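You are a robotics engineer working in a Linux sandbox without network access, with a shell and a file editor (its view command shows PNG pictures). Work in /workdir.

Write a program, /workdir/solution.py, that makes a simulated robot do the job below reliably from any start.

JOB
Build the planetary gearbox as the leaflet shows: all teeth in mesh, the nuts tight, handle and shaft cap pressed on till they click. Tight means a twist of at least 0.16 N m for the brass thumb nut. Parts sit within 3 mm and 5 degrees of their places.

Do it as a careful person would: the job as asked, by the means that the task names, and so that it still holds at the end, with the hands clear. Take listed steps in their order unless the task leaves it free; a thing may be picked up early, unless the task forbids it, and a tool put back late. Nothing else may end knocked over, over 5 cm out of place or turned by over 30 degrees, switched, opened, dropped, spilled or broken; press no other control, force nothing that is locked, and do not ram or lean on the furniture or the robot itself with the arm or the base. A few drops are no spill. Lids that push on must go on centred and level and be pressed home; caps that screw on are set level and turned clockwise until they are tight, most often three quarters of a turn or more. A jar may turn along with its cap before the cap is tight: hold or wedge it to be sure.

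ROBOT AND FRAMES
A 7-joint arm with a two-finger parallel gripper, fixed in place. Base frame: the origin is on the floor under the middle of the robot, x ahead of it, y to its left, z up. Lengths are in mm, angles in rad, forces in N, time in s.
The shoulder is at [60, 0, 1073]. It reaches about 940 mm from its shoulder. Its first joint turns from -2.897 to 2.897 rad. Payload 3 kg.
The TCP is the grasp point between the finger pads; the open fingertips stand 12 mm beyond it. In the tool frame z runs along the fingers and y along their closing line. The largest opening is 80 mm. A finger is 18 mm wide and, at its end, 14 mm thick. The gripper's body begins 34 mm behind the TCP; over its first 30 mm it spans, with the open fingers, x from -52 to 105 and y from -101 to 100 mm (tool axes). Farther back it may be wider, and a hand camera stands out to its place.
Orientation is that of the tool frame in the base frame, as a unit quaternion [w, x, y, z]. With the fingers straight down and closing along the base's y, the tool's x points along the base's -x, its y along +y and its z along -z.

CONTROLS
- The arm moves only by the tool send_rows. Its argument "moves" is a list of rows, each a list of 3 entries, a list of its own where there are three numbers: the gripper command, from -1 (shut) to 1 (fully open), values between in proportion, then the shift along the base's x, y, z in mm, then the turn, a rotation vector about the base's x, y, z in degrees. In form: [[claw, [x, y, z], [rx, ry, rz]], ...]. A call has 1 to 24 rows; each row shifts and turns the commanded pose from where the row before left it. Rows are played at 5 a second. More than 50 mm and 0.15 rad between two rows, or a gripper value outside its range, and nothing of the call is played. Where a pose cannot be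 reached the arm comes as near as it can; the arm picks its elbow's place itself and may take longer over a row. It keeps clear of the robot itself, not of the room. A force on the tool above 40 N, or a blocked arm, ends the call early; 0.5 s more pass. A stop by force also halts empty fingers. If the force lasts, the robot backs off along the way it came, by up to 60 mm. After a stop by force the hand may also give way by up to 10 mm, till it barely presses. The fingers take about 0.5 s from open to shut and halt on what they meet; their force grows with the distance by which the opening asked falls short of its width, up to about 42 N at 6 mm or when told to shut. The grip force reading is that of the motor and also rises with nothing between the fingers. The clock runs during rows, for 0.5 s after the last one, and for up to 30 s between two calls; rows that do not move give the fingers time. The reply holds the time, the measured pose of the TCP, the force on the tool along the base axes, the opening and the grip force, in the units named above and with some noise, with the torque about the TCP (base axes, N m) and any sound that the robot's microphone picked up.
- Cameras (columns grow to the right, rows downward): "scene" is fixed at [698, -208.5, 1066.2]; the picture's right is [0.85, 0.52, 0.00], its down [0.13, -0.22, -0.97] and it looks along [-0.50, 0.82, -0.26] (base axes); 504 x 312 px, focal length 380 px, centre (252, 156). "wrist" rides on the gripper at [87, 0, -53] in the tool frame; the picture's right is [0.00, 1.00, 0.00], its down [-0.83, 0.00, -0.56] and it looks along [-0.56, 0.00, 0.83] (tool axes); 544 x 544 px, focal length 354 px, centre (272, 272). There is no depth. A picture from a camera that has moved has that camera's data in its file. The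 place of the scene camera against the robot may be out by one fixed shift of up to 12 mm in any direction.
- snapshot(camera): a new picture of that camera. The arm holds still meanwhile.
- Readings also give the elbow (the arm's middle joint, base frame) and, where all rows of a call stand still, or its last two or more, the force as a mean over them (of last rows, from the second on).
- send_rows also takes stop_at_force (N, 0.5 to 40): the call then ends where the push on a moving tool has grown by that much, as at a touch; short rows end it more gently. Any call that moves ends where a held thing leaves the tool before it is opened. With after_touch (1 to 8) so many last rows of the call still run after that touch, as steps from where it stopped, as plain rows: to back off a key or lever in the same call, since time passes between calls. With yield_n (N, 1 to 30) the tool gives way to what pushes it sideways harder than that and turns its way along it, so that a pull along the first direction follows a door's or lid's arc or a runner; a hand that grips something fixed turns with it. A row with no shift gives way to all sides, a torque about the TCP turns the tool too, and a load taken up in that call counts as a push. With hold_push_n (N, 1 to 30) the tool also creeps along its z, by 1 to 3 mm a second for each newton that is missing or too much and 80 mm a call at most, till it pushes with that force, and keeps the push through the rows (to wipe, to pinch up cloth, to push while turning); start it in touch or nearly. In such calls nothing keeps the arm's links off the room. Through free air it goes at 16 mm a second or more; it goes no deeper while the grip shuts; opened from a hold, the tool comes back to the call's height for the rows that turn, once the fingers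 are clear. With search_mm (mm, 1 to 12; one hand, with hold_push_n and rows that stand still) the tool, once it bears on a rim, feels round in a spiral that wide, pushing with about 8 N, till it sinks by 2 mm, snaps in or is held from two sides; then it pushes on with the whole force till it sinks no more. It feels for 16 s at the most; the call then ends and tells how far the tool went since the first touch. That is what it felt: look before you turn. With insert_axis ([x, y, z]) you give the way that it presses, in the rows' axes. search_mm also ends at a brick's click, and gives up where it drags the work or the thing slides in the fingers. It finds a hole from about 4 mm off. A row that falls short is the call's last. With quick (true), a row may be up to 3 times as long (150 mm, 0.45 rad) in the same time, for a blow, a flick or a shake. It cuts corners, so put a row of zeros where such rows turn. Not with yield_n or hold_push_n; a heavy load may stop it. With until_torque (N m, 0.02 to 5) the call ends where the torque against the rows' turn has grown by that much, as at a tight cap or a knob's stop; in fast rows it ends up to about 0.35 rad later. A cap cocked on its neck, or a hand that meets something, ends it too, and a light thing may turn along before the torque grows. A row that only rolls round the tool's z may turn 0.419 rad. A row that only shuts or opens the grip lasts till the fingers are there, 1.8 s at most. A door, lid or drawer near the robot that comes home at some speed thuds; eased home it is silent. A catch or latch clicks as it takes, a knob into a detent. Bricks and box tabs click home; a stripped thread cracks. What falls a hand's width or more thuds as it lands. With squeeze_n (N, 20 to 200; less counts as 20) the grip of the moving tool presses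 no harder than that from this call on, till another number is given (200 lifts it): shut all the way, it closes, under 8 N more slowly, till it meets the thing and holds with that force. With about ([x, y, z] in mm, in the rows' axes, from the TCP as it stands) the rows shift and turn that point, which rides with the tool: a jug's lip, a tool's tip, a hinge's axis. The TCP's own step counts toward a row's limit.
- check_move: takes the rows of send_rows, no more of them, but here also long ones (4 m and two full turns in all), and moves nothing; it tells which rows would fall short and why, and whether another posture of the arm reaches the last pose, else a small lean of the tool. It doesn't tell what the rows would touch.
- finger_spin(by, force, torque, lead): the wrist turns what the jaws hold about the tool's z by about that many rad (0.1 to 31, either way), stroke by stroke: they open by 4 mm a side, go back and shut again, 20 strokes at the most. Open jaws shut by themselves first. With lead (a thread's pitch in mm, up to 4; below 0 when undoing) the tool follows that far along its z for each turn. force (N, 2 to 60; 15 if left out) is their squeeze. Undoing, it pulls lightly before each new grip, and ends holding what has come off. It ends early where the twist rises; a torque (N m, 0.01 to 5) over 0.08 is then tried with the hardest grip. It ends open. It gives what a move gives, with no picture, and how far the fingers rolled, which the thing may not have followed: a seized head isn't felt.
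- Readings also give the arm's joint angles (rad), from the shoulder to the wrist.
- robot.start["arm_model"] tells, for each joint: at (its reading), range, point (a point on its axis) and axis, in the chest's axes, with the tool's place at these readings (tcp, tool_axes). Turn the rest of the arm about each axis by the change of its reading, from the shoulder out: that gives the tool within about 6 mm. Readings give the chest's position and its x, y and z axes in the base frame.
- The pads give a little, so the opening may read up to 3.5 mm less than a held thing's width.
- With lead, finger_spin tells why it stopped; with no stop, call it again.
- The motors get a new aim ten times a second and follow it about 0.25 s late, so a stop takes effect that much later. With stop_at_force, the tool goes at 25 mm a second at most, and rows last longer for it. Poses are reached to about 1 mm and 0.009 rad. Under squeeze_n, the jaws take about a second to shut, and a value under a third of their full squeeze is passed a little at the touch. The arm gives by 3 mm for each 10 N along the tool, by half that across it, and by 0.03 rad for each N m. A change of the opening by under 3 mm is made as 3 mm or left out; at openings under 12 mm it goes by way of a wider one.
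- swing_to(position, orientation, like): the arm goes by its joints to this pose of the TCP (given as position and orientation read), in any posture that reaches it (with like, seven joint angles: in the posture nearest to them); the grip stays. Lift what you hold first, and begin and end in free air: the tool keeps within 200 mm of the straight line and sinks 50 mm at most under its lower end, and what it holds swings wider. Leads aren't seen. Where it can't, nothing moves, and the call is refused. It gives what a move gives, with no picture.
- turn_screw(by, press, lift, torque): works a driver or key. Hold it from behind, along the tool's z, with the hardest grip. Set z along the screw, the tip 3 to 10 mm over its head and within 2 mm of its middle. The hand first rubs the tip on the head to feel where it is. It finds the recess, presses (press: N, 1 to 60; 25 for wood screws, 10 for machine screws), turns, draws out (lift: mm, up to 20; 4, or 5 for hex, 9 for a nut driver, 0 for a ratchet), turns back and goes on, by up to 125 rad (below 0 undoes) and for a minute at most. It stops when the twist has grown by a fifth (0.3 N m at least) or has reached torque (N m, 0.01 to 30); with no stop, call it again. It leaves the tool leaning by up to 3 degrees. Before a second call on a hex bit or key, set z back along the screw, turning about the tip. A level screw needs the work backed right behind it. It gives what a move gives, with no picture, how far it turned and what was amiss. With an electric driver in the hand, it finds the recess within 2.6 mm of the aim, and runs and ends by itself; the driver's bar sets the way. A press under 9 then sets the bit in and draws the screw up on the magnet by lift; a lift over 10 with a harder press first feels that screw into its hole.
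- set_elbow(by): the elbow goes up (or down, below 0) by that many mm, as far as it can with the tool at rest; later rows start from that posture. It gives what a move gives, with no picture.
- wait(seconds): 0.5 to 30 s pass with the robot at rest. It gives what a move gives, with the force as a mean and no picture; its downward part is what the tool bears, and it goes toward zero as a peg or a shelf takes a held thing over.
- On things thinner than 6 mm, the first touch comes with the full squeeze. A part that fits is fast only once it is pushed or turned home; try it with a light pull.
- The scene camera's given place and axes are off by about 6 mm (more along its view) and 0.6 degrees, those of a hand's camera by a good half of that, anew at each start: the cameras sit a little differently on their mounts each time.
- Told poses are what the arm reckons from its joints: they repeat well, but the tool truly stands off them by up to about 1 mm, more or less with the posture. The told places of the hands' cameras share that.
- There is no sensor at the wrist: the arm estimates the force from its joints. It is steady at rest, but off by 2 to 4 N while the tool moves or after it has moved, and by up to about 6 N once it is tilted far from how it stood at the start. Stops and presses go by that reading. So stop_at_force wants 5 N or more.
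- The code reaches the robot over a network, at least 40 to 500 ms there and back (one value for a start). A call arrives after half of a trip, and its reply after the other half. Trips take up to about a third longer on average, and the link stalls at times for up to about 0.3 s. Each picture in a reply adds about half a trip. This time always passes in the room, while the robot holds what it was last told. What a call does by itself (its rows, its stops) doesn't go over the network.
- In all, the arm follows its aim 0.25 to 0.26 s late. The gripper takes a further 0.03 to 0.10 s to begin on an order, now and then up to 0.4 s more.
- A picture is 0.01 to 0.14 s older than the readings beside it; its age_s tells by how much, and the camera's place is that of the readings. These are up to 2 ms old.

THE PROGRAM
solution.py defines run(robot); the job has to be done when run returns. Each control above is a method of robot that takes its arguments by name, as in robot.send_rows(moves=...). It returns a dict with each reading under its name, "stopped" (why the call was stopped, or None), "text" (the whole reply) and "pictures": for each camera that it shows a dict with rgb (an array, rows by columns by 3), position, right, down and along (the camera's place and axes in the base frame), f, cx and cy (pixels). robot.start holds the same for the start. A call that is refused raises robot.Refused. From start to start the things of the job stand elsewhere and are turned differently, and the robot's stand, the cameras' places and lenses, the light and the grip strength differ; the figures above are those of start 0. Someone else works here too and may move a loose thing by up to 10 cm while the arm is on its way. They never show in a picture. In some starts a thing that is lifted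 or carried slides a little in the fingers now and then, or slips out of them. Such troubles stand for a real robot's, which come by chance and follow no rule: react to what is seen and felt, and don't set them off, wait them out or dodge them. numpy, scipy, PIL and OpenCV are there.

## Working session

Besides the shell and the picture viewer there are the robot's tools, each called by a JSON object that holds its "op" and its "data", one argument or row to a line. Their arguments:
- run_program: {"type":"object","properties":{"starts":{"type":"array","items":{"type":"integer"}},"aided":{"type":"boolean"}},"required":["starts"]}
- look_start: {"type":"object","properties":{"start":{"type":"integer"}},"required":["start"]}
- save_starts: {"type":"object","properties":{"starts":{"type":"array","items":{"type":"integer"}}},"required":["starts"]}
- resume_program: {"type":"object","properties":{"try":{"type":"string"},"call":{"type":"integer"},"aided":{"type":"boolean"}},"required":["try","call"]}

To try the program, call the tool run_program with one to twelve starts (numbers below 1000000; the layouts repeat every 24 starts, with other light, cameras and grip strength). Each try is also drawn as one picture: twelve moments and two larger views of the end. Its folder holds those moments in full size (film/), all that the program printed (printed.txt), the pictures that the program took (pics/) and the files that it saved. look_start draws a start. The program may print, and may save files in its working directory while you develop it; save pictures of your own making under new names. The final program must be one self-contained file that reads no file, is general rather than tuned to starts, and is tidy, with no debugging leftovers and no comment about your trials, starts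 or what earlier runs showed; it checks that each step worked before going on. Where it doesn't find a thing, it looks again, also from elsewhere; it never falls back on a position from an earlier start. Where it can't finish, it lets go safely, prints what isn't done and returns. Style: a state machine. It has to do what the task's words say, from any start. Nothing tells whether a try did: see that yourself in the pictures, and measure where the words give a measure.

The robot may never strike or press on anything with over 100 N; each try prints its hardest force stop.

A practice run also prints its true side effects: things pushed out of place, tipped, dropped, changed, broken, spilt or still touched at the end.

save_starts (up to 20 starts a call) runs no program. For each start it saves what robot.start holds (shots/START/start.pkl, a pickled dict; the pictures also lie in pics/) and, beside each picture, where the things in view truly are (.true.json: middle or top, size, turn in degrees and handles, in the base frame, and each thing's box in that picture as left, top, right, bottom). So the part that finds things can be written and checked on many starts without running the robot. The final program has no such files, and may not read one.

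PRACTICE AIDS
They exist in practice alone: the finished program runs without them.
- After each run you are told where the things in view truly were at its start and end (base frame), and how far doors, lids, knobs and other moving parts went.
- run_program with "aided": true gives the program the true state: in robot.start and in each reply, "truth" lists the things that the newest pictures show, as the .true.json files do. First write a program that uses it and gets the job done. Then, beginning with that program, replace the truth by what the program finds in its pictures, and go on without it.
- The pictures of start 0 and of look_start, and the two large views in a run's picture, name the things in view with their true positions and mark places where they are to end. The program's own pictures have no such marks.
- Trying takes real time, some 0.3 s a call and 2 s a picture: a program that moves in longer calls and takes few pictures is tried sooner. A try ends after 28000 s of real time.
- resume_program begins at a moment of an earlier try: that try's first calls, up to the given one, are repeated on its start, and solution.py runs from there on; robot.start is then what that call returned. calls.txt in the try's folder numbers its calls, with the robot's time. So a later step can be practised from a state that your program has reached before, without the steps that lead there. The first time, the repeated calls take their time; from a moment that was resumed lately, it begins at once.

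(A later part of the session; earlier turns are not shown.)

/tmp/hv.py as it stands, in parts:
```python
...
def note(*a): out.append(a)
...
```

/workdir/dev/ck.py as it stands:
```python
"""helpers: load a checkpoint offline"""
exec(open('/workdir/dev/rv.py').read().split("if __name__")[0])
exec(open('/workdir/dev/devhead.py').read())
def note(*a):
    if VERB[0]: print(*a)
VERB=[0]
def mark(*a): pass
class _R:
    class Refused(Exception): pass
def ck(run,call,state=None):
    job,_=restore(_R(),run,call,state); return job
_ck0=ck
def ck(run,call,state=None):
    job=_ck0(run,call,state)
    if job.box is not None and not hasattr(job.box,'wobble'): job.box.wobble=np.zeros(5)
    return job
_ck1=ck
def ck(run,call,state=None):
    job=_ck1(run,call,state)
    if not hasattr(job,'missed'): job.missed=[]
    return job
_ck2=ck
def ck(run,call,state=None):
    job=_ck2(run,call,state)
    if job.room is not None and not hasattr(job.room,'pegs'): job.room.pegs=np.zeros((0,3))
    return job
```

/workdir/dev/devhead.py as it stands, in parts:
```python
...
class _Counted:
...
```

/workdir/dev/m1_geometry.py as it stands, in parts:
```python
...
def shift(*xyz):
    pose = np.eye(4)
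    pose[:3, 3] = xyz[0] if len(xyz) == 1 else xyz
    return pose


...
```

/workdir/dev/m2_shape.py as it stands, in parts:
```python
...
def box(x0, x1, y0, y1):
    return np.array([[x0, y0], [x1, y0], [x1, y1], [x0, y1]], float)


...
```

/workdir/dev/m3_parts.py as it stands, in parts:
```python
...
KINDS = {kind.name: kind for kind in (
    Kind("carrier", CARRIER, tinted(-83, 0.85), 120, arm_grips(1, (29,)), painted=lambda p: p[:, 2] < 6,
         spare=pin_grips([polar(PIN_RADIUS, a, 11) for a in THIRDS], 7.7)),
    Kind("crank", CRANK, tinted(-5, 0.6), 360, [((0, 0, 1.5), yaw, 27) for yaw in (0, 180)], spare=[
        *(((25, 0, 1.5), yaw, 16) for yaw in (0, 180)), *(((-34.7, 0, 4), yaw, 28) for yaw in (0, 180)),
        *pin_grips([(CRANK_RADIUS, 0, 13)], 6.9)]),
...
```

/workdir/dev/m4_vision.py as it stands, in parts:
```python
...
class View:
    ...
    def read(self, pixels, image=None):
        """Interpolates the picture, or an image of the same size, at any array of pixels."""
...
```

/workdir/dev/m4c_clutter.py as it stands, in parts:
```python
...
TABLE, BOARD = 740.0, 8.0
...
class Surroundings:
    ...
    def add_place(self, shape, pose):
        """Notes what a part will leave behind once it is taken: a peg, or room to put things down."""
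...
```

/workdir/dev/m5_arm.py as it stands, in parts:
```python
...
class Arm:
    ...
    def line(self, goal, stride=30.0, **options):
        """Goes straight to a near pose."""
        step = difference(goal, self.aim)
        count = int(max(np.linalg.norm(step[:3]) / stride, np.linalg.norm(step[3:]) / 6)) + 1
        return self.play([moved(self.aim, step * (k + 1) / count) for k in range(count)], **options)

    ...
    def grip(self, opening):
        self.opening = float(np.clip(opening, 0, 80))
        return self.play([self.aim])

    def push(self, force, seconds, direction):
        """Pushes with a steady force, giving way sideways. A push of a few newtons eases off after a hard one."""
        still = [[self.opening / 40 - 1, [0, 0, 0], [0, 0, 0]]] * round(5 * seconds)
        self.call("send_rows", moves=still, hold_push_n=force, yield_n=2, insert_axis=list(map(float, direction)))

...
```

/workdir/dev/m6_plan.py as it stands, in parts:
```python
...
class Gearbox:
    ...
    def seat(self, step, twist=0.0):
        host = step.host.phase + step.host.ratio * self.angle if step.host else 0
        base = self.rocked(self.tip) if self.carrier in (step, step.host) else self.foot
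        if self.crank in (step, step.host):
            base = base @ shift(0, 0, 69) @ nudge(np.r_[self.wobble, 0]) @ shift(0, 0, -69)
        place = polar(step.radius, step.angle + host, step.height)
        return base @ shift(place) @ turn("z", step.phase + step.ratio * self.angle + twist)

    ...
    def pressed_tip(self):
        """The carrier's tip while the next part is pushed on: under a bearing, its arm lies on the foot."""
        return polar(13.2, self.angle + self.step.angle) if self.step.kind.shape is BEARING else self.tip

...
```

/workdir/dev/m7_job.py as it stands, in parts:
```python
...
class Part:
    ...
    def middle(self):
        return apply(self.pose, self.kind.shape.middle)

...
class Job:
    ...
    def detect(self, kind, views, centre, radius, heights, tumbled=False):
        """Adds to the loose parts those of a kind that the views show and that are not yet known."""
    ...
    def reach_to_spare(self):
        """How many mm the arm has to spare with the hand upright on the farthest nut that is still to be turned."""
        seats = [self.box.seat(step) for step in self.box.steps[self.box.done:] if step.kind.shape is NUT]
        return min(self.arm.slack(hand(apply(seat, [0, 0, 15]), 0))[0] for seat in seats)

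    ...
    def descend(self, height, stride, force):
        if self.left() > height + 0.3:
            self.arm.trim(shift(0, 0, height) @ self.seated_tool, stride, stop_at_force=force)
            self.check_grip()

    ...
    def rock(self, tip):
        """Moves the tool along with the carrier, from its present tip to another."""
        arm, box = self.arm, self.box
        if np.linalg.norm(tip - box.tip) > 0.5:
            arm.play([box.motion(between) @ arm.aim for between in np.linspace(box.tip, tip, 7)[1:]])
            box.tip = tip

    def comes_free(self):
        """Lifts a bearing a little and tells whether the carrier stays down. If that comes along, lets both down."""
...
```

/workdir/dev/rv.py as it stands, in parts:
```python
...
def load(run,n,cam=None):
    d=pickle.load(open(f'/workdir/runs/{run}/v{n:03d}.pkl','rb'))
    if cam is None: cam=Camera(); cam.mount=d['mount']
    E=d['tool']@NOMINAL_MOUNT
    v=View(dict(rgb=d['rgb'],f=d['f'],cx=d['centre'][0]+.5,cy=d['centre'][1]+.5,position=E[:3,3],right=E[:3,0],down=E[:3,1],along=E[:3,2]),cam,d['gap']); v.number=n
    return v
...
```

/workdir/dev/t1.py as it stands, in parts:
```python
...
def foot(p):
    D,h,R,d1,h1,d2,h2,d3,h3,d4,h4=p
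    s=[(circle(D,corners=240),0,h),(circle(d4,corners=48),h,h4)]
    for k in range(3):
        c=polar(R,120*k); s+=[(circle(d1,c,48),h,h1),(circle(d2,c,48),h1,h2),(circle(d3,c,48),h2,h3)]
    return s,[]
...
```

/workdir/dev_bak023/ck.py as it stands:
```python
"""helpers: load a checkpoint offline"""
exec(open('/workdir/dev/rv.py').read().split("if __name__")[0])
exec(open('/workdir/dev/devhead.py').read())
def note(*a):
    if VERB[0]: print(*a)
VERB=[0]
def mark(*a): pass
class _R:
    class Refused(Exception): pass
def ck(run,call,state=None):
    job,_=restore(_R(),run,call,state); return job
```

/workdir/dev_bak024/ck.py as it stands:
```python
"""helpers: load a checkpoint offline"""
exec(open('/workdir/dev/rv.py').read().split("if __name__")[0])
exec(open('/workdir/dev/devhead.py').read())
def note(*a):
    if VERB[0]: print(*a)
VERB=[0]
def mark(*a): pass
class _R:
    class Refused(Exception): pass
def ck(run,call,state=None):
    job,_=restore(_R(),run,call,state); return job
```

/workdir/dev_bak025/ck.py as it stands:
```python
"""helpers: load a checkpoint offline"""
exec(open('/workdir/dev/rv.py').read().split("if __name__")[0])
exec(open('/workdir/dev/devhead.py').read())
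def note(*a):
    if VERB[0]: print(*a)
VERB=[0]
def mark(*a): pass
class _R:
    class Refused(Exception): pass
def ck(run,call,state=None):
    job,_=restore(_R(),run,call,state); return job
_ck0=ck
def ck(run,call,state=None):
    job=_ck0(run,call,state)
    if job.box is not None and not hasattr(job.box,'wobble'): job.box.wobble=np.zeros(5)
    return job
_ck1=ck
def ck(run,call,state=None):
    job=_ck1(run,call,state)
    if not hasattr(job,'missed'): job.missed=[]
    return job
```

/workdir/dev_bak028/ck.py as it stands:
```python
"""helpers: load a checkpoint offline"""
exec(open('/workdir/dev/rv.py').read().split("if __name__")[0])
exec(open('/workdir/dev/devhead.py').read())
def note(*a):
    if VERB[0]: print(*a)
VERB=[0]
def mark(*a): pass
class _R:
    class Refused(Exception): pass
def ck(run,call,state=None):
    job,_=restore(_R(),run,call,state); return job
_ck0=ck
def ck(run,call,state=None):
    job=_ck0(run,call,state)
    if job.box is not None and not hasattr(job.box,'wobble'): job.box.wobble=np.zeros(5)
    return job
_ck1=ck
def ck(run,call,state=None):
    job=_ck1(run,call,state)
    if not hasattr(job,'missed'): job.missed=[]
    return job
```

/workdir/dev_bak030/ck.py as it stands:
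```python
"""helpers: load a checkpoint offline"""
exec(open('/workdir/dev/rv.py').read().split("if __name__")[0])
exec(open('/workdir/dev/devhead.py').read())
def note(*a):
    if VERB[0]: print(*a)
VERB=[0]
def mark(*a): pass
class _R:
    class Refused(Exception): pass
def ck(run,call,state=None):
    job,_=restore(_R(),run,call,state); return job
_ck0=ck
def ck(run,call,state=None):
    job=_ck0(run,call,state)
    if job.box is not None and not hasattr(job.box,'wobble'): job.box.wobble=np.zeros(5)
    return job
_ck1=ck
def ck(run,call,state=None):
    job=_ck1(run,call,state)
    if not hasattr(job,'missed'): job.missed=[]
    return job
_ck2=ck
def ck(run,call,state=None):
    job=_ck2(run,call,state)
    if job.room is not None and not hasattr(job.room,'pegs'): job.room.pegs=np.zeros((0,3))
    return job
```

```bash
cd /workdir && sed -n 850,1222p dev/m7_job.py
```

```text
    def is_started(self, pose):
        step, (aside, height, tilt) = self.box.step, self.misfit(pose)
        return step.kind.shape in SNUG and aside < 2.5 and -3.5 < height < step.depth - 1 and tilt < 15

    # --- Planning -----------------------------------------------------------------------------

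    def obstacles(self, but=None):
        bodies = self.box.bodies() + [(part.kind.shape, part.pose) for part in self.loose if part is not but]
        return np.vstack([cloud(bodies), self.room.points])

    def reaches(self, tool, spare=3):
        length, roll = self.arm.slack(tool)
        return length > spare and roll > 14

    def reach_to_spare(self):
        """How many mm the arm has to spare with the hand upright on the farthest nut that is still to be turned."""
        seats = [self.box.seat(step) for step in self.box.steps[self.box.done:] if step.kind.shape is NUT]
        return min(self.arm.slack(hand(apply(seat, [0, 0, 15]), 0))[0] for seat in seats)

    def strain(self, tool):
        """A cost for poses that lean, or are near the end of the arm's reach or of the wrist's roll."""
        length, roll = self.arm.slack(tool)
        return (0.25 * tilt_of(tool @ FINGERS_DOWN) + 0.7 * max(0, 18 - length) + 0.2 * max(0, 40 - roll)
                + 0.02 * abs(self.arm.posture(tool)[3]))

    def plan(self, part):
        """The cheapest grasp on a part, as cost, tool's pose, width and clearance. A tight one is the last resort."""
        return (self.cheapest(part, grasps(part.kind, part.pose), 13, (9, 5, 2))
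                or self.cheapest(part, edge_grasps(part.kind, part.pose), 7, (2, 0.7)))

    def cheapest(self, part, candidates, clearance, margins):
        points, own = self.obstacles(part), apply(part.pose, part.kind.shape.cloud)
        points = points[np.abs(points[:, :2] - part.middle[:2]).max(1) < 300]
        options = [(self.strain(tool), tool, width) for tool, width in candidates
                   if self.reaches(tool) and self.reaches(shift(0, 0, 60) @ tool)
                   and underside(tool, BODY_BOXES) > self.room.table + 1 and not part.has_failed(tool)]
        best, weighed = None, 0
        for cost, tool, width in sorted(options, key=lambda option: option[0]):
            if best and (cost > best[0] or weighed > 48):
                break
            boxes = hand_boxes(width + clearance)
            if (overlap(tool, boxes, points, margins[-1]) < 0
                    and overlap(tool, BODY_BOXES, np.vstack([own, points + 3 * UP]), 1) < 0):
                cost += 9 - next(margin for margin in margins if overlap(tool, boxes, points, margin) < 0)
                held = inverse(tool) @ part.pose
                onward = self.placing(held, width) or self.resting(held, width, part.middle, part)
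                weighed += 1 if part.kind.period or tilt_of(part.pose) > 25 or not onward or onward[0] > 80 else 8
                if onward and (not best or cost + onward[0] < best[0]):
                    best = cost + onward[0], tool, width, clearance
        note("PLAN", part.kind.name, clearance, best and (round(best[0], 1), self.arm.posture(best[1])))  # dev
        return best

    def placing(self, held, width, near=None):
        """The cheapest way to seat a held part, as cost, twist and the height from which it has to slide down."""
        box, step = self.box, self.box.step
        if step.kind.shape is NUT and abs(apply(held, NUT.middle)[0]) > 1.5:
            return None
        points = np.vstack([cloud(box.bodies()[:1 if step.kind.shape is BEARING else None]), self.room.leaflet])
        boxes, options = hand_boxes(width + (10 if step.kind.shape in PRESSED else 6)), []
        for twist, cost in box.twists():
            if near is not None and not step.kind.period:
                twist += wrap(yaw_of(inverse(box.seat(step)) @ near @ held), 15)
            tool = box.seat(step, twist) @ inverse(held)
            steep = tool[2, 2] < (-0.997 if step.kind.shape is NUT else -0.84)
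            if steep and self.reaches(tool, 0) and self.reaches(shift(0, 0, 70) @ tool, 0):
                if step.kind.shape is NUT:
                    cost += 0.1 * abs(self.arm.posture(tool)[3] - 75)
                if near is not None:
                    cost += 12 * (np.linalg.norm(difference(tool, near)[3:]) > 8)
                options.append((cost + self.strain(tool), twist, tool))
        best, most = None, (0.5 if near is None else 1.5) if step.kind.shape in SNUG else step.depth - 9
        for cost, twist, tool in sorted(options, key=lambda option: option[0]):
            if best and cost > best[0]:
                break
            if step.kind.shape is BEARING:
                tool = box.motion(box.pressed_tip()) @ shift(0, 0, 6) @ tool
                cost += self.strain(tool) if self.reaches(tool, 6) else np.inf
            drop = max(0.0, overlap(tool, boxes, points, 3 if near is None else 2))
            cost += drop + 0.2 * max(0.0, overlap(tool, boxes, points, 7) - drop)
            if drop < most and cost < (best[0] if best else np.inf):
                best = cost, twist, drop
        return best

    def pressing(self, near=None, turned=0):
        """The cheapest way to press the next part home, as cost and the tool's pose on the seated part."""
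        box, step = self.box, self.box.step
        shape = step.kind.shape
        fixed = [body for body in box.bodies() if body[0] not in (CARRIER, BEARING)]
        points, options = np.vstack([cloud(fixed), self.room.leaflet]), []
        for yaw in range(0, 360, 10):
            touch = hand([0, 0, shape.top + FINGERTIP], yaw)
            tool = box.motion(box.pressed_tip(), turned) @ box.seat(step) @ touch
            if self.reaches(tool, 8) and self.reaches(shift(0, 0, 60) @ tool):
                away = 0 if near is None else abs(self.arm.posture(tool)[3] - self.arm.posture(near)[3])
                options.append((self.strain(tool) + 0.05 * away, touch, tool))
        for cost, touch, tool in sorted(options, key=lambda option: option[0]):
            if overlap(tool, hand_boxes(PRESSED[shape] + 2), points, 4) < -2:
                return cost, touch
        return None

    def carrier_turn(self):
        """How far to turn the carrier: so that the next bearing can be pressed on, at last as in the leaflet."""
        if self.box.step.kind.shape is not BEARING:
            turned = round(wrap(60 - self.box.angle, 120))
            return turned if abs(turned) > 8 and self.setbacks < 3 else 0
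        best = None
        for turned in sorted(range(-180, 180, 15), key=abs):
            cost = 0.05 * abs(turned) + 4 * (turned != 0)
            plan = self.pressing(None, turned) if not best or cost + 3 < best[0] else None
            if plan and (not best or cost + plan[0] < best[0]):
                best = cost + plan[0], turned
        if not best:
            raise Stuck("the hand cannot press a bearing onto the carrier")
        return best[1]

    def freeing_turn(self, part):
        """How far to turn the carrier so that the hand gets at a part that has fallen under it."""
        angle = self.box.angle
        for turned in (25, -25, 50, -50):
            self.box.angle = angle + turned
            plan, self.box.angle = self.plan(part), angle
            if plan:
                return turned
        return 0

    def steering(self, step, opening, turned):
        """The best pose of the tool on the carrier or the crank, with a free pin or the arm between the fingers."""
        box, options = self.box, []
        fixed = [body for body in box.bodies() if body[0] in (FOOT, NUT, CAP)]
        points = np.vstack([cloud(fixed + [(part.kind.shape, part.pose) for part in self.loose]), self.room.leaflet])
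        motions = [np.eye(4)] + [box.motion(0 * UP, angle) for angle in np.linspace(0, turned, 7)]
        if step is box.crank:
            ways = itertools.product([0], [(26, 0, 1.5)], (0, 180), (0, 10, -10))
        else:
            ways = itertools.product(THIRDS, [(PIN_RADIUS, 0, 16.5)], (0, 180, 25, -25, 155, 205), (0, 10, -10))
        for angle, point, yaw, lean in ways:
            hold = turn("z", angle) @ hand(point, yaw, lean) @ shift(0, 0, -FINGERTIP)
            tools = [motion @ box.seat(step) @ hold for motion in motions]
            rolls = [self.arm.posture(tool)[3] for tool in tools]
            if all(self.reaches(tool) for tool in tools) and np.abs(np.diff(rolls)).max() < 90:
                busy = 50 * (box.step.kind.shape is BEARING and angle == box.step.angle and self.started)
                cost = max(map(self.strain, tools)) + 4 * (yaw % 180 > 0) + 0.2 * abs(lean) + busy
                options.append((cost, hold, tools))
        for _, hold, tools in sorted(options, key=lambda option: option[0]):
            if all(overlap(tool, hand_boxes(opening), points, 3) < 0 for tool in tools):
                return hold
        raise Stuck(f"the hand cannot get at the {step.kind.name}")

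    def resting(self, held, width, near, part=None):
        """The cheapest way to put a held part down on a board, as cost and pose of the tool."""
        arm, room, kind = self.arm, self.room, (part or self.part).kind
        points = np.vstack([self.obstacles(part), room.boards + 2.5 * UP])
        tall = cKDTree(points[points[:, 2] > room.table + BOARD + 1][:, :2])
        ranges = np.linalg.norm(room.spots[:, :2] - arm.shoulder[:2], axis=1)
        costs = (np.linalg.norm(room.spots[:, :2] - near[:2], axis=1) + 2 * np.abs(ranges - 560)
                 - 4 * np.minimum(room.room, kind.shape.radius + 25))
        free = tall.query(room.spots[:, :2])[0] > min(kind.shape.radius + 22, 60)
        spots = []
        for spot in room.spots[free][np.argsort(costs[free])]:
            if len(spots) < 3 and all(apart(spot, other) > 50 for other in spots):
                spots.append(spot)
        options = []
        for spot, lean in itertools.product(spots, (0, 8, -8, 15, -15, 20, 24, 28, -22, -30, -38, -45, -50)):
            tilt = tilt_of(tidied(kind, hand(spot, 0, lean) @ held))
            for roll in range(-90, 181, 45):
                tool = hand(spot, arm.bearing(spot) + roll, lean)
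                middle = apply(tool @ held, kind.shape.middle)
                tool = shift(*(spot - middle)[:2], spot[2] - lowest(kind.shape, tool @ held)) @ tool
                options.append((tilt + 0.3 * self.strain(tool), tool))
        best = None
        for cost, tool in sorted(options, key=lambda option: option[0]):
            if best and cost > best[0]:
                break
            if (self.reaches(tool) and self.reaches(shift(0, 0, 60) @ tool)
                    and tall.query(apply(tool @ held, kind.shape.cloud[::5])[:, :2])[0].min() > 5):
                drop = max(0.0, overlap(tool, hand_boxes(width + 13), points, 3),
                           room.table + BOARD + 1 - underside(tool, hand_boxes(20)))
                if drop < 8 and (not best or cost + 2 * drop < best[0]):
                    best = cost + 2 * drop, shift(0, 0, drop) @ tool
        return best and (best[0] + 80, best[1])

    def shoving(self, part):
        """The tool's first and last pose in the stroke that pushes a part to where it has the most room."""
        points, own = self.obstacles(part), apply(part.pose, part.kind.shape.cloud)
        points, bottom = points[np.abs(points[:, :2] - part.middle[:2]).max(1) < 300], own[:, 2].min()
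        walls, options = cKDTree(points[points[:, 2] > bottom + 2]), []
        for heading, length in itertools.product(range(0, 360, 15), (20, 35, 55)):
            ahead = polar(1, heading)
            gaps = [walls.query(own[::3] + way * ahead)[0] for way in np.linspace(0, length, 8)]
            if max(np.sum(gap < 1.5) for gap in gaps) > np.sum(gaps[0] < 1.5) + 3:
                continue
            behind = ((own - part.middle) @ ahead).min()
            too_far = max(0, self.arm.range(part.middle + length * ahead) - 680)
            gain = min(gaps[-1].min(), 20) - 0.05 * length - 0.2 * too_far
            for height, side, lean in itertools.product((0.15, 0.6), range(0, 360, 90), (0, 20, -20)):
                tip = part.middle + (behind - (17 if side % 180 else 12)) * ahead
                tip[2] = bottom + height * np.ptp(own[:, 2]) + abs(lean) / 6
                first = hand(tip, heading + side, lean) @ shift(0, 0, -FINGERTIP)
                tools = [shift(way * ahead) @ first for way in np.linspace(0, length + 3, 4)]
                if all(self.reaches(tool) for tool in tools):
                    options.append((0.3 * self.strain(first) + 4 * height - gain, tools))
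        boxes = hand_boxes(0)
        for _, tools in sorted(options, key=lambda option: option[0]):
            if overlap(tools[0], boxes, own, 1) < 0 and all(overlap(tool, boxes, points, 1) < 0 for tool in tools):
                return tools[0], tools[-1]
        return None

    def free_roll(self, tool, opening, limit):
        """How far toward a limit the tool can roll from a pose, within the wrist's range and clear of everything."""
        points, boxes, sign = self.obstacles(), hand_boxes(opening), np.sign(limit)
        points = points[np.linalg.norm(points[:, :2] - tool[:2, 3], axis=1) > 14]
        spare = 150 + sign * (self.arm.posture(tool)[3] - 45)
        angles = sign * np.linspace(0, np.clip(spare, 0, abs(limit)), 16)
        for angle, further in zip(angles, angles[1:]):
            if overlap(tool @ turn("z", further), boxes, points, 3) > -1:
                return float(angle)
        return float(angles[-1])

    def rolled(self, tool):
        """The same pose rolled by up to a quarter turn, for a look from the side."""
        now = self.arm.posture(self.arm.pose)[3] - self.arm.posture(tool)[3]
        angles = [self.free_roll(tool, max(self.arm.opening, self.width) + 8, limit) for limit in (80, -80)]
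        angle = max(angles, key=lambda a: abs(a) - 0.1 * abs(a + now))
        return tool @ turn("z", angle)

    def grasp_now(self, before):
        """The planned grasp, carried along from the part's earlier pose to its present one."""
        return self.part.pose @ inverse(before) @ self.grasp

    def over(self, point, height, roll, lean, back):
        """A pose for looking at a point, at a height over the table and short of the point."""
        arm = self.arm
        bearing = arm.bearing(point)
        position = arm.around(max(arm.range(point) - back, 380), bearing, TABLE + height)
        return arm.within_reach(hand(position, bearing + roll, lean))

    @staticmethod
    def aimed(point, distance, yaw, lean):
        """The pose of the tool whose camera looks straight at a point."""
        return hand(point, yaw, lean) @ shift(-apply(NOMINAL_MOUNT, [0, 0, distance]))

    # --- Moving -------------------------------------------------------------------------------

    def go(self, goal):
        if not self.travel(goal):
            raise Stuck("the arm does not get where it should")

    def look_from(self, stands):
        """Takes a picture from each of those poses that the arm gets to."""
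        return [self.arm.look() for stand in stands if self.travel(stand)]

    def travel(self, goal):
        """Travels to a pose, with the hand and its load well clear of everything. Tells whether it got there."""
        arm = self.arm
        for attempt in range(3):
            if attempt == 2:
                arm.unwind()
            arm.lift_elbow(40 if attempt else 90)
            self.check_grip()
            route = arm.route(goal)
            if self.held is not None:
                route = [shift(0, 0, min(arm.aim[2, 3], goal[2, 3]) - tool[2, 3]) @ tool for tool in route]
            rises = np.array([self.headroom(tool) for tool in route])
            heights = ndimage.maximum_filter1d(np.array([tool[2, 3] for tool in route]) + rises, 3)
            corners = [arm.within_reach(shift(0, 0, max(0, height - tool[2, 3])) @ tool, 0)
                       for tool, height in zip(route, heights)]
            if apart(arm.aim, goal) < 3 and len(route) == 2:
                corners = []
            arrived = arm.follow(corners + [goal])
            self.check_grip()
            if arrived:
                return True
            arm.rise(30, 10)
        return False

    def headroom(self, tool):
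        """How far a pose on the way has to be raised."""
        if not self.room:
            return 0.0
        boxes = hand_boxes(max(self.arm.gap, self.arm.opening))
        if self.held is not None:
            boxes = np.vstack([boxes, box_round(self.part.kind.shape, shift(0, 0, self.sag) @ self.held)])
        tallest = max([24] + [step.kind.shape.top for step in self.box.steps[self.box.done:]])
        floor = self.room.table + BOARD + 8 + tallest
        if apart(tool, self.box.foot) < 105 + (self.part.kind.shape.radius * 2 if self.held is not None else 45):
            floor = self.room.table + 94
        return max(0.0, floor - underside(tool, boxes), overlap(tool, boxes, self.obstacles(), 12) + 6)

    def sweep(self, rows):
        """Takes pictures along arcs round the shoulder, each given by range, lean and lengths from the foot."""
        arm, centre, stands = self.arm, self.box.foot[:3, 3], []
        for beyond, lean, lengths in rows:
            distance = np.clip(arm.range(centre) + beyond, 380, 770)
            bearings = arm.bearing(centre) + np.degrees(np.array(lengths) / distance)
            stands += [arm.within_reach(hand(arm.around(distance, a, TABLE + 220), a, lean)) for a in bearings]
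        return self.look_from(stands)

    def left(self):
        """How far the tool still is above the pose in which the part is seated."""
        return self.arm.pose[2, 3] - self.seated_tool[2, 3]

    def descend(self, height, stride, force):
        if self.left() > height + 0.3:
            self.arm.trim(shift(0, 0, height) @ self.seated_tool, stride, stop_at_force=force)
            self.check_grip()

    def probe(self, moves, height, enough, stride, force):
        """Descends as aimed, then under each of the moves, until the tool is low enough. Tells whether it is."""
        goal = self.seated_tool
        self.descend(height, stride, force)
        for move in moves:
            if self.left() >= enough:
                self.arm.rise(2)
                self.seated_tool = move @ goal
                self.arm.trim(shift(0, 0, self.left() + 1) @ self.seated_tool)
                self.descend(height, stride, force)
        return self.left() < enough

    def rock(self, tip):
        """Moves the tool along with the carrier, from its present tip to another."""
        arm, box = self.arm, self.box
        if np.linalg.norm(tip - box.tip) > 0.5:
            arm.play([box.motion(between) @ arm.aim for between in np.linspace(box.tip, tip, 7)[1:]])
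            box.tip = tip

    def comes_free(self):
        """Lifts a bearing a little and tells whether the carrier stays down. If that comes along, lets both down."""
        arm, box, low = self.arm, self.box, self.arm.aim
        on_tool = inverse(arm.pose) @ box.seat(box.carrier)
        arm.rise(14, 3)
        self.check_grip()
        view = arm.look()
        view.load = [(BEARING, view.tool @ self.held)]
        _, lifted = fit(CARRIER, view.tool @ on_tool, [view], [1, 1, 1, 3, 3, 3], box.bodies()[:1], 6)
        box.measure([view])
        _, down = fit(CARRIER, box.seat(box.carrier), [view], [0.4, 0.4, 0.4, 1, 1, 1], box.bodies()[:1], 3)
        note("FREE", lifted, down); mark(view, "free", box.bodies())  # dev
        if down > lifted:
            return True
        arm.line(low, 3, stop_at_force=8)
        return False

    def put_down(self, tool):
        arm = self.arm
        self.go(shift(0, 0, 12 + self.sag) @ tool)
        arm.trim(shift(0, 0, -1) @ tool, 2, stop_at_force=6)
        self.held = None
        arm.grip(self.width + 13)
        arm.rise(45, 10)

    def check_grip(self):
        if self.held is not None:
            self.last_held = self.held
            if self.arm.gap < 3 or "left the tool" in (self.arm.reply["stopped"] or ""):
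                raise Dropped
            if abs(self.arm.gap - self.gripped) > 4:
                raise Slipped

    def listen(self):
        """Notes what has been heard: the cap and the handle snap as they take, and the cap pops if it comes off."""
        sounds, self.arm.sounds = self.arm.sounds, ""
        self.fastened |= self.box.step.kind.shape in (CAP, HANDLE) and ("snap" in sounds or "click" in sounds)
        self.popped |= "pop" in sounds

    def setback(self, reason):
        self.setbacks += 1
        note("SETBACK", reason)  # dev
        if self.setbacks > 14:
            raise Stuck(f"{self.box.step.kind.name}: {reason}")


def run(robot):
    Job(robot).run()
```

```bash
cd /workdir && free -m && cat > /tmp/sv.py <<'EOF'
exec(open('/workdir/dev/ck.py').read())
import time
cv2.setNumThreads(1)
runs=[d.split('/')[-1] for d in sorted(glob.glob('/workdir/runs/030_*')+glob.glob('/workdir/runs/029_*'))][int(sys.argv[1])::2]
for run in runs:
    L=open('/workdir/runs/'+run+'/log.txt').read().split('\n')
    S=[(i,l.split()[1],int(l.split()[-1])) for i,l in enumerate(L) if l.startswith('=====')]
    k=next(k for k,s in enumerate(S) if s[1]=='survey')
    vs=[int(l.split()[1]) for l in L[S[k][0]:S[k+1][0]] if l.startswith('VIEW')]
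    try: job=ck(run,S[k+1][2],S[k+1][1])
    except Exception as e: print(run,'nock',e); continue
    old=list(job.loose); job.loose=[]
    views=[load(run,n,job.arm.camera) for n in vs]; t=time.time(); centre=job.box.foot[:3,3]
    for kind in KINDS.values():
        for p in job.detect(kind, views, centre, 560, [job.room.table + BOARD + min(0.6 * kind.shape.top, 16)]): job.room.add_place(kind.shape,p.pose)
    lost=[(p.kind.name,p.middle.round()) for p in old if not any(q.kind.name==p.kind.name and np.linalg.norm(p.middle-q.middle)<4 for q in job.loose)]
    new=[(p.kind.name,p.middle.round()) for p in job.loose if not any(q.kind.name==p.kind.name and np.linalg.norm(p.middle-q.middle)<4 for q in old)]
    print(run,len(job.room.pegs),len(old),len(job.loose),'lost',lost,'new',new,'%.0fs'%(time.time()-t),flush=True)
EOF
export OMP_NUM_THREADS=1; (timeout 500 python /tmp/sv.py 0 > /tmp/sv0.txt 2>&1 & timeout 500 python /tmp/sv.py 1 > /tmp/sv1.txt 2>&1; wait); cat /tmp/sv0.txt /tmp/sv1.txt
```

```text
               total        used        free      shared  buff/cache   available
Mem:            3984         421        3098          13         755        3563
Swap:              0           0           0
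029_start103 4 20 20 lost [] new [] 22s
029_start73 5 20 20 lost [] new [] 19s
029_start77 5 20 20 lost [] new [] 21s
029_start80 4 20 20 lost [] new [] 22s
029_start83 4 20 20 lost [('ring', array([203., 834., 757.]))] new [('ring', array([203., 836., 753.]))] 38s
030_start120 8 20 20 lost [] new [] 24s
030_start123 8 20 20 lost [] new [] 23s
030_start126 8 19 20 lost [] new [('nut', array([389., 301., 755.]))] 25s
030_start130 8 20 20 lost [] new [] 22s
030_start22 6 20 20 lost [] new [] 28s
029_start72 4 20 20 lost [('nut', array([327., 392., 749.]))] new [('nut', array([328., 390., 754.]))] 19s
029_start75 4 20 20 lost [] new [] 21s
029_start78 4 20 20 lost [] new [] 19s
029_start82 4 20 20 lost [] new [] 22s
029_start98 4 20 20 lost [] new [] 25s
030_start121 12 20 20 lost [] new [] 23s
030_start125 10 20 20 lost [] new [] 22s
030_start127 8 20 20 lost [] new [] 23s
030_start131 8 20 20 lost [] new [] 22s
030_start23 8 20 20 lost [] new [] 22s
```

```bash
cd /workdir && cat dev/m5_arm.py dev/m4b_search.py
```

```text
# ----------------------------------------------------------------------------------------------
# The arm.
# ----------------------------------------------------------------------------------------------

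FINGERS_DOWN = np.diag([-1.0, 1.0, -1.0, 1.0])
FINGERTIP = 12.0


def hand(position, yaw, lean=0.0):
    """A pose of the tool whose camera looks toward yaw, with the fingers leant that way."""
    return shift(position) @ turn("z", yaw) @ turn("y", -lean) @ FINGERS_DOWN


class Arm:
    """Moves the tool between poses and keeps the newest readings."""

    def __init__(self, robot):
        self.robot, self.camera = robot, Camera()
        self.shoulder = np.add(robot.start["chest position"], robot.start["arm_model"]["point"][0])
        self._read(robot.start)
        self.aim, self.opening, self.sounds = self.pose, 80.0, ""

    def _read(self, reply):
        self.reply, self.pose = reply, shift(reply["position"])
        self.pose[:3, :3] = Rotation.from_quat(np.roll(reply["orientation"], -1)).as_matrix()
        self.gap = reply["finger_gap"]

    def call(self, control, **arguments):
        """Uses a control that leaves the tool where it sees fit."""
        self._read(getattr(self.robot, control)(**arguments))
        note(control, {k: v for k, v in arguments.items() if k != "moves"}, brief(self.reply))  # dev
        self.sounds += " ".join(line for line in self.reply["text"].splitlines() if line.startswith("heard"))
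        self.aim = self.pose
        return self.reply

    def look(self):
        return keep(View(self.robot.snapshot(camera="wrist")["pictures"]["wrist"], self.camera, self.gap))

    def play(self, poses, **options):
        """Sends the tool through the poses. Tells whether it came to the last one unhindered."""
        for first in range(0, len(poses), 24):
            chunk = poses[first:first + 24]
            steps = [difference(pose, before) for before, pose in zip([self.aim] + chunk, chunk)]
            moves = [[self.opening / 40 - 1, step[:3].tolist(), step[3:].tolist()] for step in steps]
            self.call("send_rows", moves=moves, **options)
            error = difference(chunk[-1], self.pose)
            note("   miss", error.round(2))  # dev
            if self.reply["stopped"] or np.linalg.norm(error[:3]) > 8 or np.linalg.norm(error[3:]) > 3:
                return False
            self.aim = chunk[-1]
        return True

    def line(self, goal, stride=30.0, **options):
        """Goes straight to a near pose."""
        step = difference(goal, self.aim)
        count = int(max(np.linalg.norm(step[:3]) / stride, np.linalg.norm(step[3:]) / 6)) + 1
        return self.play([moved(self.aim, step * (k + 1) / count) for k in range(count)], **options)

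    def trim(self, goal, stride=30.0, **options):
        """Like line, but makes up for the distance by which the tool now stands off its aim."""
        return self.line(moved(self.aim, difference(goal, self.pose)), stride, **options)

    def rise(self, height, stride=25.0, **options):
        return self.line(shift(0, 0, height) @ self.aim, stride, **options)

    def grip(self, opening):
        self.opening = float(np.clip(opening, 0, 80))
        return self.play([self.aim])

    def push(self, force, seconds, direction):
        """Pushes with a steady force, giving way sideways. A push of a few newtons eases off after a hard one."""
        still = [[self.opening / 40 - 1, [0, 0, 0], [0, 0, 0]]] * round(5 * seconds)
        self.call("send_rows", moves=still, hold_push_n=force, yield_n=2, insert_axis=list(map(float, direction)))

    def feel(self, force, direction):
        """Feels round in a spiral for the hole or the pin, pushes on and eases off."""
        still = [[self.opening / 40 - 1, [0, 0, 0], [0, 0, 0]]] * 2
        self.call("send_rows", moves=still, hold_push_n=force, search_mm=3, insert_axis=list(map(float, direction)))
        self.push(4, 1.2, direction)

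    def roll(self, pose, start, end, opening):
        """Sets the fingers, then rolls the tool at the wrist's full speed between two angles that count from a pose."""
        self.opening, angles = opening, np.linspace(start, end, int(abs(end - start) / 23.5) + 2)
        return self.play([self.aim] + [pose @ turn("z", angle) for angle in angles])

    def twist(self):
        """The torque on the resting tool against a clockwise turn, in N m."""
        aim, first = self.aim, self.reply["ft_torque"][2]
        second, self.aim = self.call("wait", seconds=0.5)["ft_torque"][2], aim
        return (first + 2 * second) / 3

    def lift_elbow(self, leeway):
        """Brings the elbow back up if it has drifted off to a side by more than a leeway."""
        for _ in range(2):
            ahead = unit((self.wrist(self.pose) - self.shoulder) * [1, 1, 0])
            if abs(np.cross(ahead, self.reply["elbow"] - self.shoulder)[2]) > leeway:
                self.call("set_elbow", by=200)

    def unwind(self):
        """Swings the arm into its plainest posture, if it gets high enough over the table for that."""
        self.rise(max(0, TABLE + 260 - self.pose[2, 3]))
        bearing = self.bearing(self.pose[:3, 3])
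        goal = hand(self.around(520, bearing, TABLE + 280), bearing)
        if self.pose[2, 3] > TABLE + 200:
            with contextlib.suppress(self.robot.Refused):
                self.call("swing_to", position=goal[:3, 3].tolist(), like=[np.radians(bearing), 0.2, 0, 2, 0, 0.8, 0],
                          orientation=np.roll(Rotation.from_matrix(goal[:3, :3]).as_quat(), 1).tolist())

    @staticmethod
    def wrist(pose):
        return apply(pose, [0, 0, -207])

    def bearing(self, point):
        return bearing_of(point - self.shoulder)

    def range(self, point):
        return apart(point, self.shoulder)

    def around(self, distance, bearing, height):
        return np.r_[self.shoulder[:2], 0] + polar(distance, bearing, height)

    def posture(self, pose):
        """A pose as range, bearing, height, the wrist's roll and the tool's lean."""
        position = pose[:3, 3]
        local = turn("z", -self.bearing(position)) @ pose
        lean = swing(-UP, local[:3, 2])
        roll = yaw_of(nudge(np.r_[0, 0, 0, -lean]) @ local @ FINGERS_DOWN)
        return np.r_[self.range(position), self.bearing(position), position[2], 45 + wrap(roll - 45), lean[:2]]

    def pose_of(self, posture):
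        return (shift(self.around(*posture[:3])) @ turn("z", posture[1]) @ nudge(np.r_[0, 0, 0, posture[4:], 0])
                @ hand(np.zeros(3), posture[3]))

    def slack(self, pose):
        """How many mm the arm has to spare at a pose, and how many degrees of the wrist's roll."""
        wrist = self.wrist(pose) - self.shoulder
        along = wrist @ pose[:3, 2]
        across = np.linalg.norm(wrist - along * pose[:3, 2])
        return 719 - np.hypot(along, across - 88), 164 - abs(self.posture(pose)[3] - 45)

    def within_reach(self, pose, spare=6):
        """The pose, drawn in toward the shoulder as far as the arm needs it."""
        inward = shift(polar(-2, self.bearing(pose[:3, 3])))
        while self.slack(pose)[0] < spare and self.range(pose[:3, 3]) > 400:
            pose = inward @ pose
        return pose

    def route(self, goal):
        """Poses that lead round the shoulder to a goal, close enough to be rows."""
        a, b = self.posture(self.aim), self.posture(goal)
        roll = -np.degrees(self.reply["joint angles"][6])
        a[3] = roll + wrap(a[3] - roll)
        change = np.abs(b - a)
        length = np.hypot(np.hypot(change[0], change[2]), np.radians(change[1]) * max(a[0], b[0]))
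        angle = np.hypot(abs(b[1] + b[3] - a[1] - a[3]), np.linalg.norm(change[4:])) + 0.5 * change[1]
        count = int(max(length / 32, angle / 7.5)) + 1
        return [self.pose_of(a + (b - a) * k / count) for k in range(count + 1)]

    def follow(self, corners):
        """Goes through the poses, with more put in where they lie too far apart."""
        poses = []
        for a, b in zip([self.aim] + corners, corners):
            step = difference(b, a)
            count = int(np.ceil(max(np.linalg.norm(step[:3]) / 36, np.linalg.norm(step[3:]) / 8) - 0.001))
            poses += [moved(a, step * (k + 1) / count) for k in range(count)]
        return self.play(poses)


# ----------------------------------------------------------------------------------------------
# Search: colour proposes places, a swarm of poses closes in on each, and the edges decide.
# ----------------------------------------------------------------------------------------------

def plan_view(paint, views, centre, radius, height, step=2.0):
    """A level grid of points round a centre, and how much of a paint the views show on each."""
    line = np.arange(-radius, radius + 1, step)
    ground = np.dstack([*np.meshgrid(centre[0] + line, centre[1] + line), np.full((len(line),) * 2, height)])
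    total, weight = np.zeros(ground.shape[:2]), np.full(ground.shape[:2], 1e-14)
    for view in views:
        local = apply(inverse(view.eye), ground)
        pixels = view.pixels(local)
        trust = view.read(pixels, view.free) * (local[..., 2] > 20) / np.sum(local ** 2, 2) ** 2
        total += view.read(pixels, view.painted(paint)) / 255 * trust
        weight += trust
    return ground, total / weight


def propose(kind, views, centre, radius, heights, ceiling=lambda points: np.inf):
    """Points near a centre, at any of the heights under a ceiling, where a part's paint gathers; likeliest first."""
    grounds, covers = zip(*(plan_view(kind.paint, views, centre, radius, height) for height in heights))
    responses = np.array([cv2.filter2D(cover, -1, kind.template) * (ground[..., 2] < ceiling(ground))
                          for ground, cover in zip(grounds, covers)])
    best, layer = responses.max(0), responses.argmax(0)
    peaks = np.argwhere((best == ndimage.maximum_filter(best, int(kind.shape.radius / 2) * 2 + 1)) & (best > 0.05))
    return [grounds[layer[peak]][peak] for peak in sorted(map(tuple, peaks), key=lambda peak: -best[peak])]


def colour_score(kind, poses, views):
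    """For each pose: the paint on the part's faces less the paint just outside its contour."""
    paint, count = np.zeros((2, len(poses), 2))
    for view in views:
        placed = (inverse(view.eye) @ poses).astype(np.float32)
        turned, offset = placed[:, :3, :3].transpose(0, 2, 1), placed[:, None, :3, 3]
        sights = -(offset @ placed[:, :3, :3])[:, 0] - kind.shape.middle
        points = np.array([kind.outlook(k) for k in np.argmax(sights @ SIGHTS.T, 1).tolist()])
        pixels = view.pixels(points @ turned[:, None] + offset[:, None])
        shown = view.read(pixels, view.free) > 127
        paint += np.sum(view.read(pixels, view.painted(kind.paint)) * shown, 2) / 255
        count += shown.sum(2)
    return paint / (count + 5) @ [1, -1]


def is_seen(kind, pose, views, share, enough):
    """Tells whether a fit is the part: by the share of its edges, or in deep shade, where edges fade, by its paint."""
    return share > enough or share > 0.15 and colour_score(kind, pose[None], views)[0] > (0.3 if share > 0.25 else 0.5)


def scatter(poses, middle, distance, angles, chance):
    """The poses, each shifted and turned about the part's middle at random."""
    count = len(poses)
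    spin = Rotation.from_rotvec(chance.normal(size=(count, 3)) * angles, degrees=True)
    result = poses.copy()
    result[:, :3, :3] = spin.as_matrix() @ poses[:, :3, :3]
    result[:, :3, 3] += (poses[:, :3, :3] - result[:, :3, :3]) @ middle + chance.normal(size=(count, 3)) * distance
    return result


def swarm(kind, views, point, low, high):
    """The pose near a point, tilted from low to high, that best explains the part's paint, and its score."""
    chance, shape = np.random.default_rng(0), kind.shape
    count = 600 if kind.period or high > low else 200
    angles = np.c_[chance.uniform(0, 360, count), chance.uniform(low, high, count), chance.uniform(0, 360, count)]
    poses = np.tile(np.eye(4), (count, 1, 1))
    poses[:, :3, :3] = Rotation.from_euler("ZYZ", angles, degrees=True).as_matrix()
    poses[:, :3, 3] = point - poses[:, :3, :3] @ shape.middle + chance.normal(size=(count, 3)) * (3 + shape.radius / 20)
    leaning = shape.radius > 25 and high > low
    poses[:, 2, 3] += leaning * chance.uniform(0, 0.8, count) * shape.radius * np.sin(np.radians(angles[:, 1]))
    coarse = (10, 32), (8, 32), (6, 24)
    fine = (4, 24), (3, 20), (2.2, 14), (1.6, 10), (1.2, 6), (0.8, 4), (0.5, 3)
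    for size, kept in coarse * leaning + fine:
        best = poses[np.argsort(-colour_score(kind, poses, views))[:kept]]
        angles = np.degrees(size / shape.reach) * np.array([high > low, high > low, 1])
        poses = np.vstack([best, scatter(np.repeat(best, 160 // kept, 0), shape.middle, size * 0.7, angles, chance)])
    scores = colour_score(kind, poses, views)
    return float(scores.max()), poses[np.argmax(scores)]


def nearest_views(views, point, count=3):
    """The views that show a point best."""
    def remoteness(view):
        return np.linalg.norm(view.eye[:3, 3] - point) * (1 + np.sum((view.project(point) / view.centre - 1) ** 4))
    return sorted([view for view in views if view.shows(point)], key=remoteness)[:count]


def lowest(shape, pose):
    return float(apply(pose, shape.point[shape.sharp])[:, 2].min())


def sharpen(kind, pose, views, others, free):
    """Brings a rough pose onto the edges: first its place and turn, then all that is free."""
    shape = kind.shape
    shifts = (grid(2.4, 1.2)[:, None] + np.outer([-4, -2, 0, 2, 4], UP)).reshape(-1, 3)
    angles = {30: range(0, 30, 5), 60: range(0, 60, 5)}.get(kind.period, range(0, 120, 2) if shape is RING else [0])
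    if len(angles) > 1:
        pose, _ = best_of(shape, [pose @ turn("z", a) for a in angles], shifts[::3], views[:2], others)
    pose, _ = best_of(shape, [pose], shifts, views, others)
    tilt = 6 if free else 0.3
    return fit(shape, pose, views, [2, 2, 2, tilt, tilt, 6], others, 3.5)


def tidied(kind, pose):
    """The same part's pose with the needless freedom taken out: right way up, and its y axis level if it is round."""
    if kind.reversible and tilt_of(pose) > 90:
        pose = pose @ shift(2 * kind.shape.middle) @ turn("x", 180)
    if not kind.period and tilt_of(pose) > 1:
        pose = pose @ turn("z", bearing_of(pose[2, :2]))
    return pose


def likest(kind, pose, old):
    """The same part's pose, turned about its axis as near to an older one as its symmetry allows."""
    angle = yaw_of(inverse(pose) @ old)
    return pose @ turn("z", angle - wrap(angle, kind.period) if kind.period else angle)


def oriented(kind, pose, views, others):
    """The pose, or the overturned one if the views show the boss or the hole at the other end."""
    shape = kind.shape
    other = tidied(kind, pose @ shift(0, 0, 15.6 if shape is NUT else shape.top) @ turn("x", 180))
    if shape is NUT:
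        return max(pose, other, key=lambda end: evidence(NUT, end, views, others))
    if shape in (CAP, HANDLE):
        return other if sum(hollowness(view, other) - hollowness(view, pose) for view in views) > 0.06 else pose
    return pose


def recognise(kind, views, point, others, tumbled=False):
    """The best pose of a part near a point, and the share of its edges that the views show there."""
    attitudes = [(0, 0), (3, 28)]
    if kind.period <= 60:
        attitudes += [(90, 90)] + [(180, 180)] * (tumbled and not kind.reversible) + [(25, 90), (90, 170)] * tumbled
    elif tumbled:
        attitudes += [(25, 60)]
    best = 0.0, None, 0.0
    for low, high in attitudes:
        colour, pose = swarm(kind, views, point, low, high)
        if colour > 0.22:
            pose, share = sharpen(kind, pose, views, others, high > low)
            merit = share - 0.05 * (high > low) - 0.02 * (low > 0)
            if merit > best[0] and colour_score(kind, pose[None], views)[0] > 0.15:
                best = merit, oriented(kind, tidied(kind, pose), views, others), share
        if best[0] > 0.66 and not tumbled and kind.shape is not HANDLE or colour < 0.15 and not tumbled:
            break
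    return best[1], best[2]


def hollowness(view, pose):
    """How much a view speaks for a hole in a part's underside, darker than all of its rim, or against it."""
    if -pose[:3, 2] @ unit(view.eye[:3, 3] - pose[:3, 3]) < 0.33 or not view.shows(pose[:3, 3]):
        return 0.0

    def brightness(radii, height, percentile):
        points = apply(pose, [[polar(r, a, height) for r in radii] for a in range(0, 360, 30)])
        return np.percentile(view.read(view.project(points)).mean((1, 2)), percentile) + 5
    darker = max(brightness((5.2, 6, 6.8), height, 10) / brightness((0.5, 1.2, 2), height, 50)
                 for height in range(-3, 4))
    return float(np.clip(np.log(darker), 0, 0.5) - 0.2)
```

```bash
cd /workdir && cat dev/x12.py dev/build.py && cat dev/devhead.py | head -80
```

```text
class Stress(Job):
    def choose(self):
        nxt = super().choose()
        lying = self.part is not None and tilt_of(self.part.pose) > 30
        if nxt == self.approach and self.setbacks < 3 and RNG.random() < (0.5 if lying else 0.07):
            self.last_seen = self.part.middle
            note("TESTSHOVE", self.part.kind.name, self.part.middle, round(tilt_of(self.part.pose)))
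            return self.shove
        return nxt
    def travel(self, goal):
        if self.room and RNG.random() < 0.015:
            note("TESTUNWIND", self.held is not None); self.arm.unwind()
        return super().travel(goal)
def run(robot):
    global RNG
    RNG = np.random.default_rng(int(robot.start["pictures"]["wrist"]["rgb"].astype(np.int64).sum()))
    if RNG.random() < 0.5:
        note("TESTPIN carrier"); KINDS["carrier"].grips = []
    if RNG.random() < 0.5:
        note("TESTPIN crank"); KINDS["crank"].grips = []; KINDS["crank"].spare = KINDS["crank"].spare[4:]
    Stress(_Counted(robot)).run()
"""build.py [extra.py ...] -> /workdir/solution.py (dev build);  build.py final -> clean build"""
import glob,sys,re
final=sys.argv[1:]==['final']
src=''.join(open(f).read() for f in sorted(glob.glob('/workdir/dev/m[0-9]*_*.py')))
if final:
    src=''.join(l for l in src.splitlines(True) if not l.rstrip().endswith('# dev'))
    src=re.sub(r'return keep\((.*)\)\n',r'return \1\n',src)
elif sys.argv[1:2]==['resume']:
    src+='\n'+open('/workdir/dev/devhead.py').read()+f'''
def run(robot):
    job,first=restore(_Counted(robot),{sys.argv[2]!r},{int(sys.argv[3])}); job.first=first
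    experiment(job)
def experiment(job): job.run()
'''+''.join('\n'+open(f).read() for f in sys.argv[4:])
else:
    src+='\n'+open('/workdir/dev/devhead.py').read()+''.join('\n'+open(f).read() for f in sys.argv[1:])
compile(src,'solution.py','exec')
open('/workdir/solution.py','w').write(src); print(len(src.splitlines()),'lines')
import pickle as _pickle
_LOG=[None]; VIEWS=[]
np.set_printoptions(precision=2,suppress=True,linewidth=200)
def note(*a):
    if _LOG[0] is None: _LOG[0]=open('log.txt','a')
    print(*a,file=_LOG[0],flush=True)
def brief(r):
    skip=('clock','position','orientation','force','ft_torque','finger_gap','gripper_force','joint angles','elbow','chest','joints allow')
    extra=[l for l in r['text'].split('\n') if not l.startswith(skip) and l.strip()]
    return 't%.1f p%s F%s T%s gap%.1f q7 %.2f %s'%(r['clock'],r['position'],r['force'],r['ft_torque'],r['finger_gap'],r['joint angles'][6],' | '.join(extra)[:600])
def keep(view):
    view.number=len(VIEWS); VIEWS.append(0)
    _pickle.dump(dict(rgb=view.rgb.astype(np.uint8),tool=view.tool,gap=view.gap,f=view.focal,centre=view.centre,mount=view.camera.mount),open('v%03d.pkl'%view.number,'wb'))
    note('VIEW',view.number)
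    return view
def mark(view,tag,bodies):
    _pickle.dump((view.number,view.camera.mount,[([k for k,v in globals().items() if v is s and k.isupper()][0],p) for s,p in bodies]),open('m%03d_%s.pkl'%(view.number,tag),'wb'))
CALLS=[0]
class _Counted:
    def __init__(s,robot): s._r=robot; s.start=robot.start; s.Refused=robot.Refused
    def __getattr__(s,name):
        f=getattr(s._r,name)
        def g(**k):
            r=f(**k); CALLS[0]+=1; return r
        return g
def _named():
    d={'S'+k:v for k,v in globals().items() if isinstance(v,Shape) and k.isupper()}; d.update({'K'+k:v for k,v in KINDS.items()}); return d
def checkpoint(job,state):
    ids={id(v):k for k,v in _named().items()}; ids[id(job.robot)]='robot'
    if job.room is not None and not getattr(job.room,'_saved',0):
        _pickle.dump(job.room.__dict__,open('room.pkl','wb')); job.room._saved=1
    if job.room is not None: ids[id(job.room)]='room'
    classes={id(v):'C'+k for k,v in globals().items() if isinstance(v,type)}
    class P(_pickle.Pickler):
        def persistent_id(s,o): return ids.get(id(o)) or (classes.get(id(o)) if isinstance(o,type) and o.__module__==Job.__module__ else None)
    reply=job.arm.reply; job.arm.reply={k:v for k,v in reply.items() if k not in('pictures','truth')}
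    try: P(open('c%04d_%s.pkl'%(CALLS[0],state.__name__),'wb')).dump(({k:v for k,v in job.__dict__.items() if not callable(v) or k=='robot'},state.__name__,len(VIEWS)))
    except Exception as e: note('no checkpoint',e)
    job.arm.reply=reply
def restore(robot,run,call,state=None):
    import glob
    names=_named(); names['robot']=robot
    room=Surroundings.__new__(Surroundings); room.__dict__=_pickle.load(open(f'/workdir/runs/{run}/room.pkl','rb')); room._saved=0; names['room']=room
    class U(_pickle.Unpickler):
        def persistent_load(s,k): return globals()[k[1:]] if k[0]=='C' else names[k]
    import os
    f=sorted(glob.glob(f'/workdir/runs/{run}/c{call:04d}_{state or "*"}.pkl'),key=os.path.getmtime)[0]
    d,name,views=U(open(f,'rb')).load()
    job=Job.__new__(Job)
    try: Job.__init__(job,type('R',(),{'start':dict(d['arm'].reply,arm_model={'point':[[60,0,0]]})})())
    except Exception as e: pass
    job.__dict__.update(d); CALLS[0]=call; VIEWS[:]=[0]*views
    return job,getattr(job,name,None)
def run(robot):
    Job(_Counted(robot)).run()
```

```bash
cd /workdir && cat > dev/x13.py <<'EOF'
class Trial(Job):
    tried = 0
    def choose(self):
        if self.box.done >= 5:
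            note("TEST END", self.reach_to_spare())
            return self.withdraw
        return super().choose()
    def start(self):
        arm, box, step = self.arm, self.box, self.box.step
        self.tried += 1
        if self.tried == 1:
            self.descend(step.depth - 1.8, 1.5, 8)
            self.rock(box.pressed_tip())
            arm.push(6, 1.2, -box.seat(step)[:3, 2]); arm.push(4, 1.2, -box.seat(step)[:3, 2])
            self.rock(0.55 * box.tip)
            free = self.comes_free()
            note("TEST not started: free", free)
            if free:
                return self.back_off
        if self.tried in (3, 4):
            self.descend(step.depth - 1.8, 1.5, 8)
            self.rock(box.pressed_tip())
            for f in (9, 13, 17, 4):
                arm.push(f, 1.2, -box.seat(step)[:3, 2])
            self.rock(0.55 * box.tip)
            free = self.comes_free()
            note("TEST started: free", free)
            if free:
                return self.back_off
            self.held, self.started = None, True
            arm.grip(self.width + 10)
            arm.line(shift(18 * box.seat(step)[:3, 2]) @ arm.aim, 6)
            return self.press
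        return super().start()
def run(robot):
    Trial(_Counted(robot)).run()
EOF
python dev/build.py dev/x13.py
```

```text
2755 lines
```

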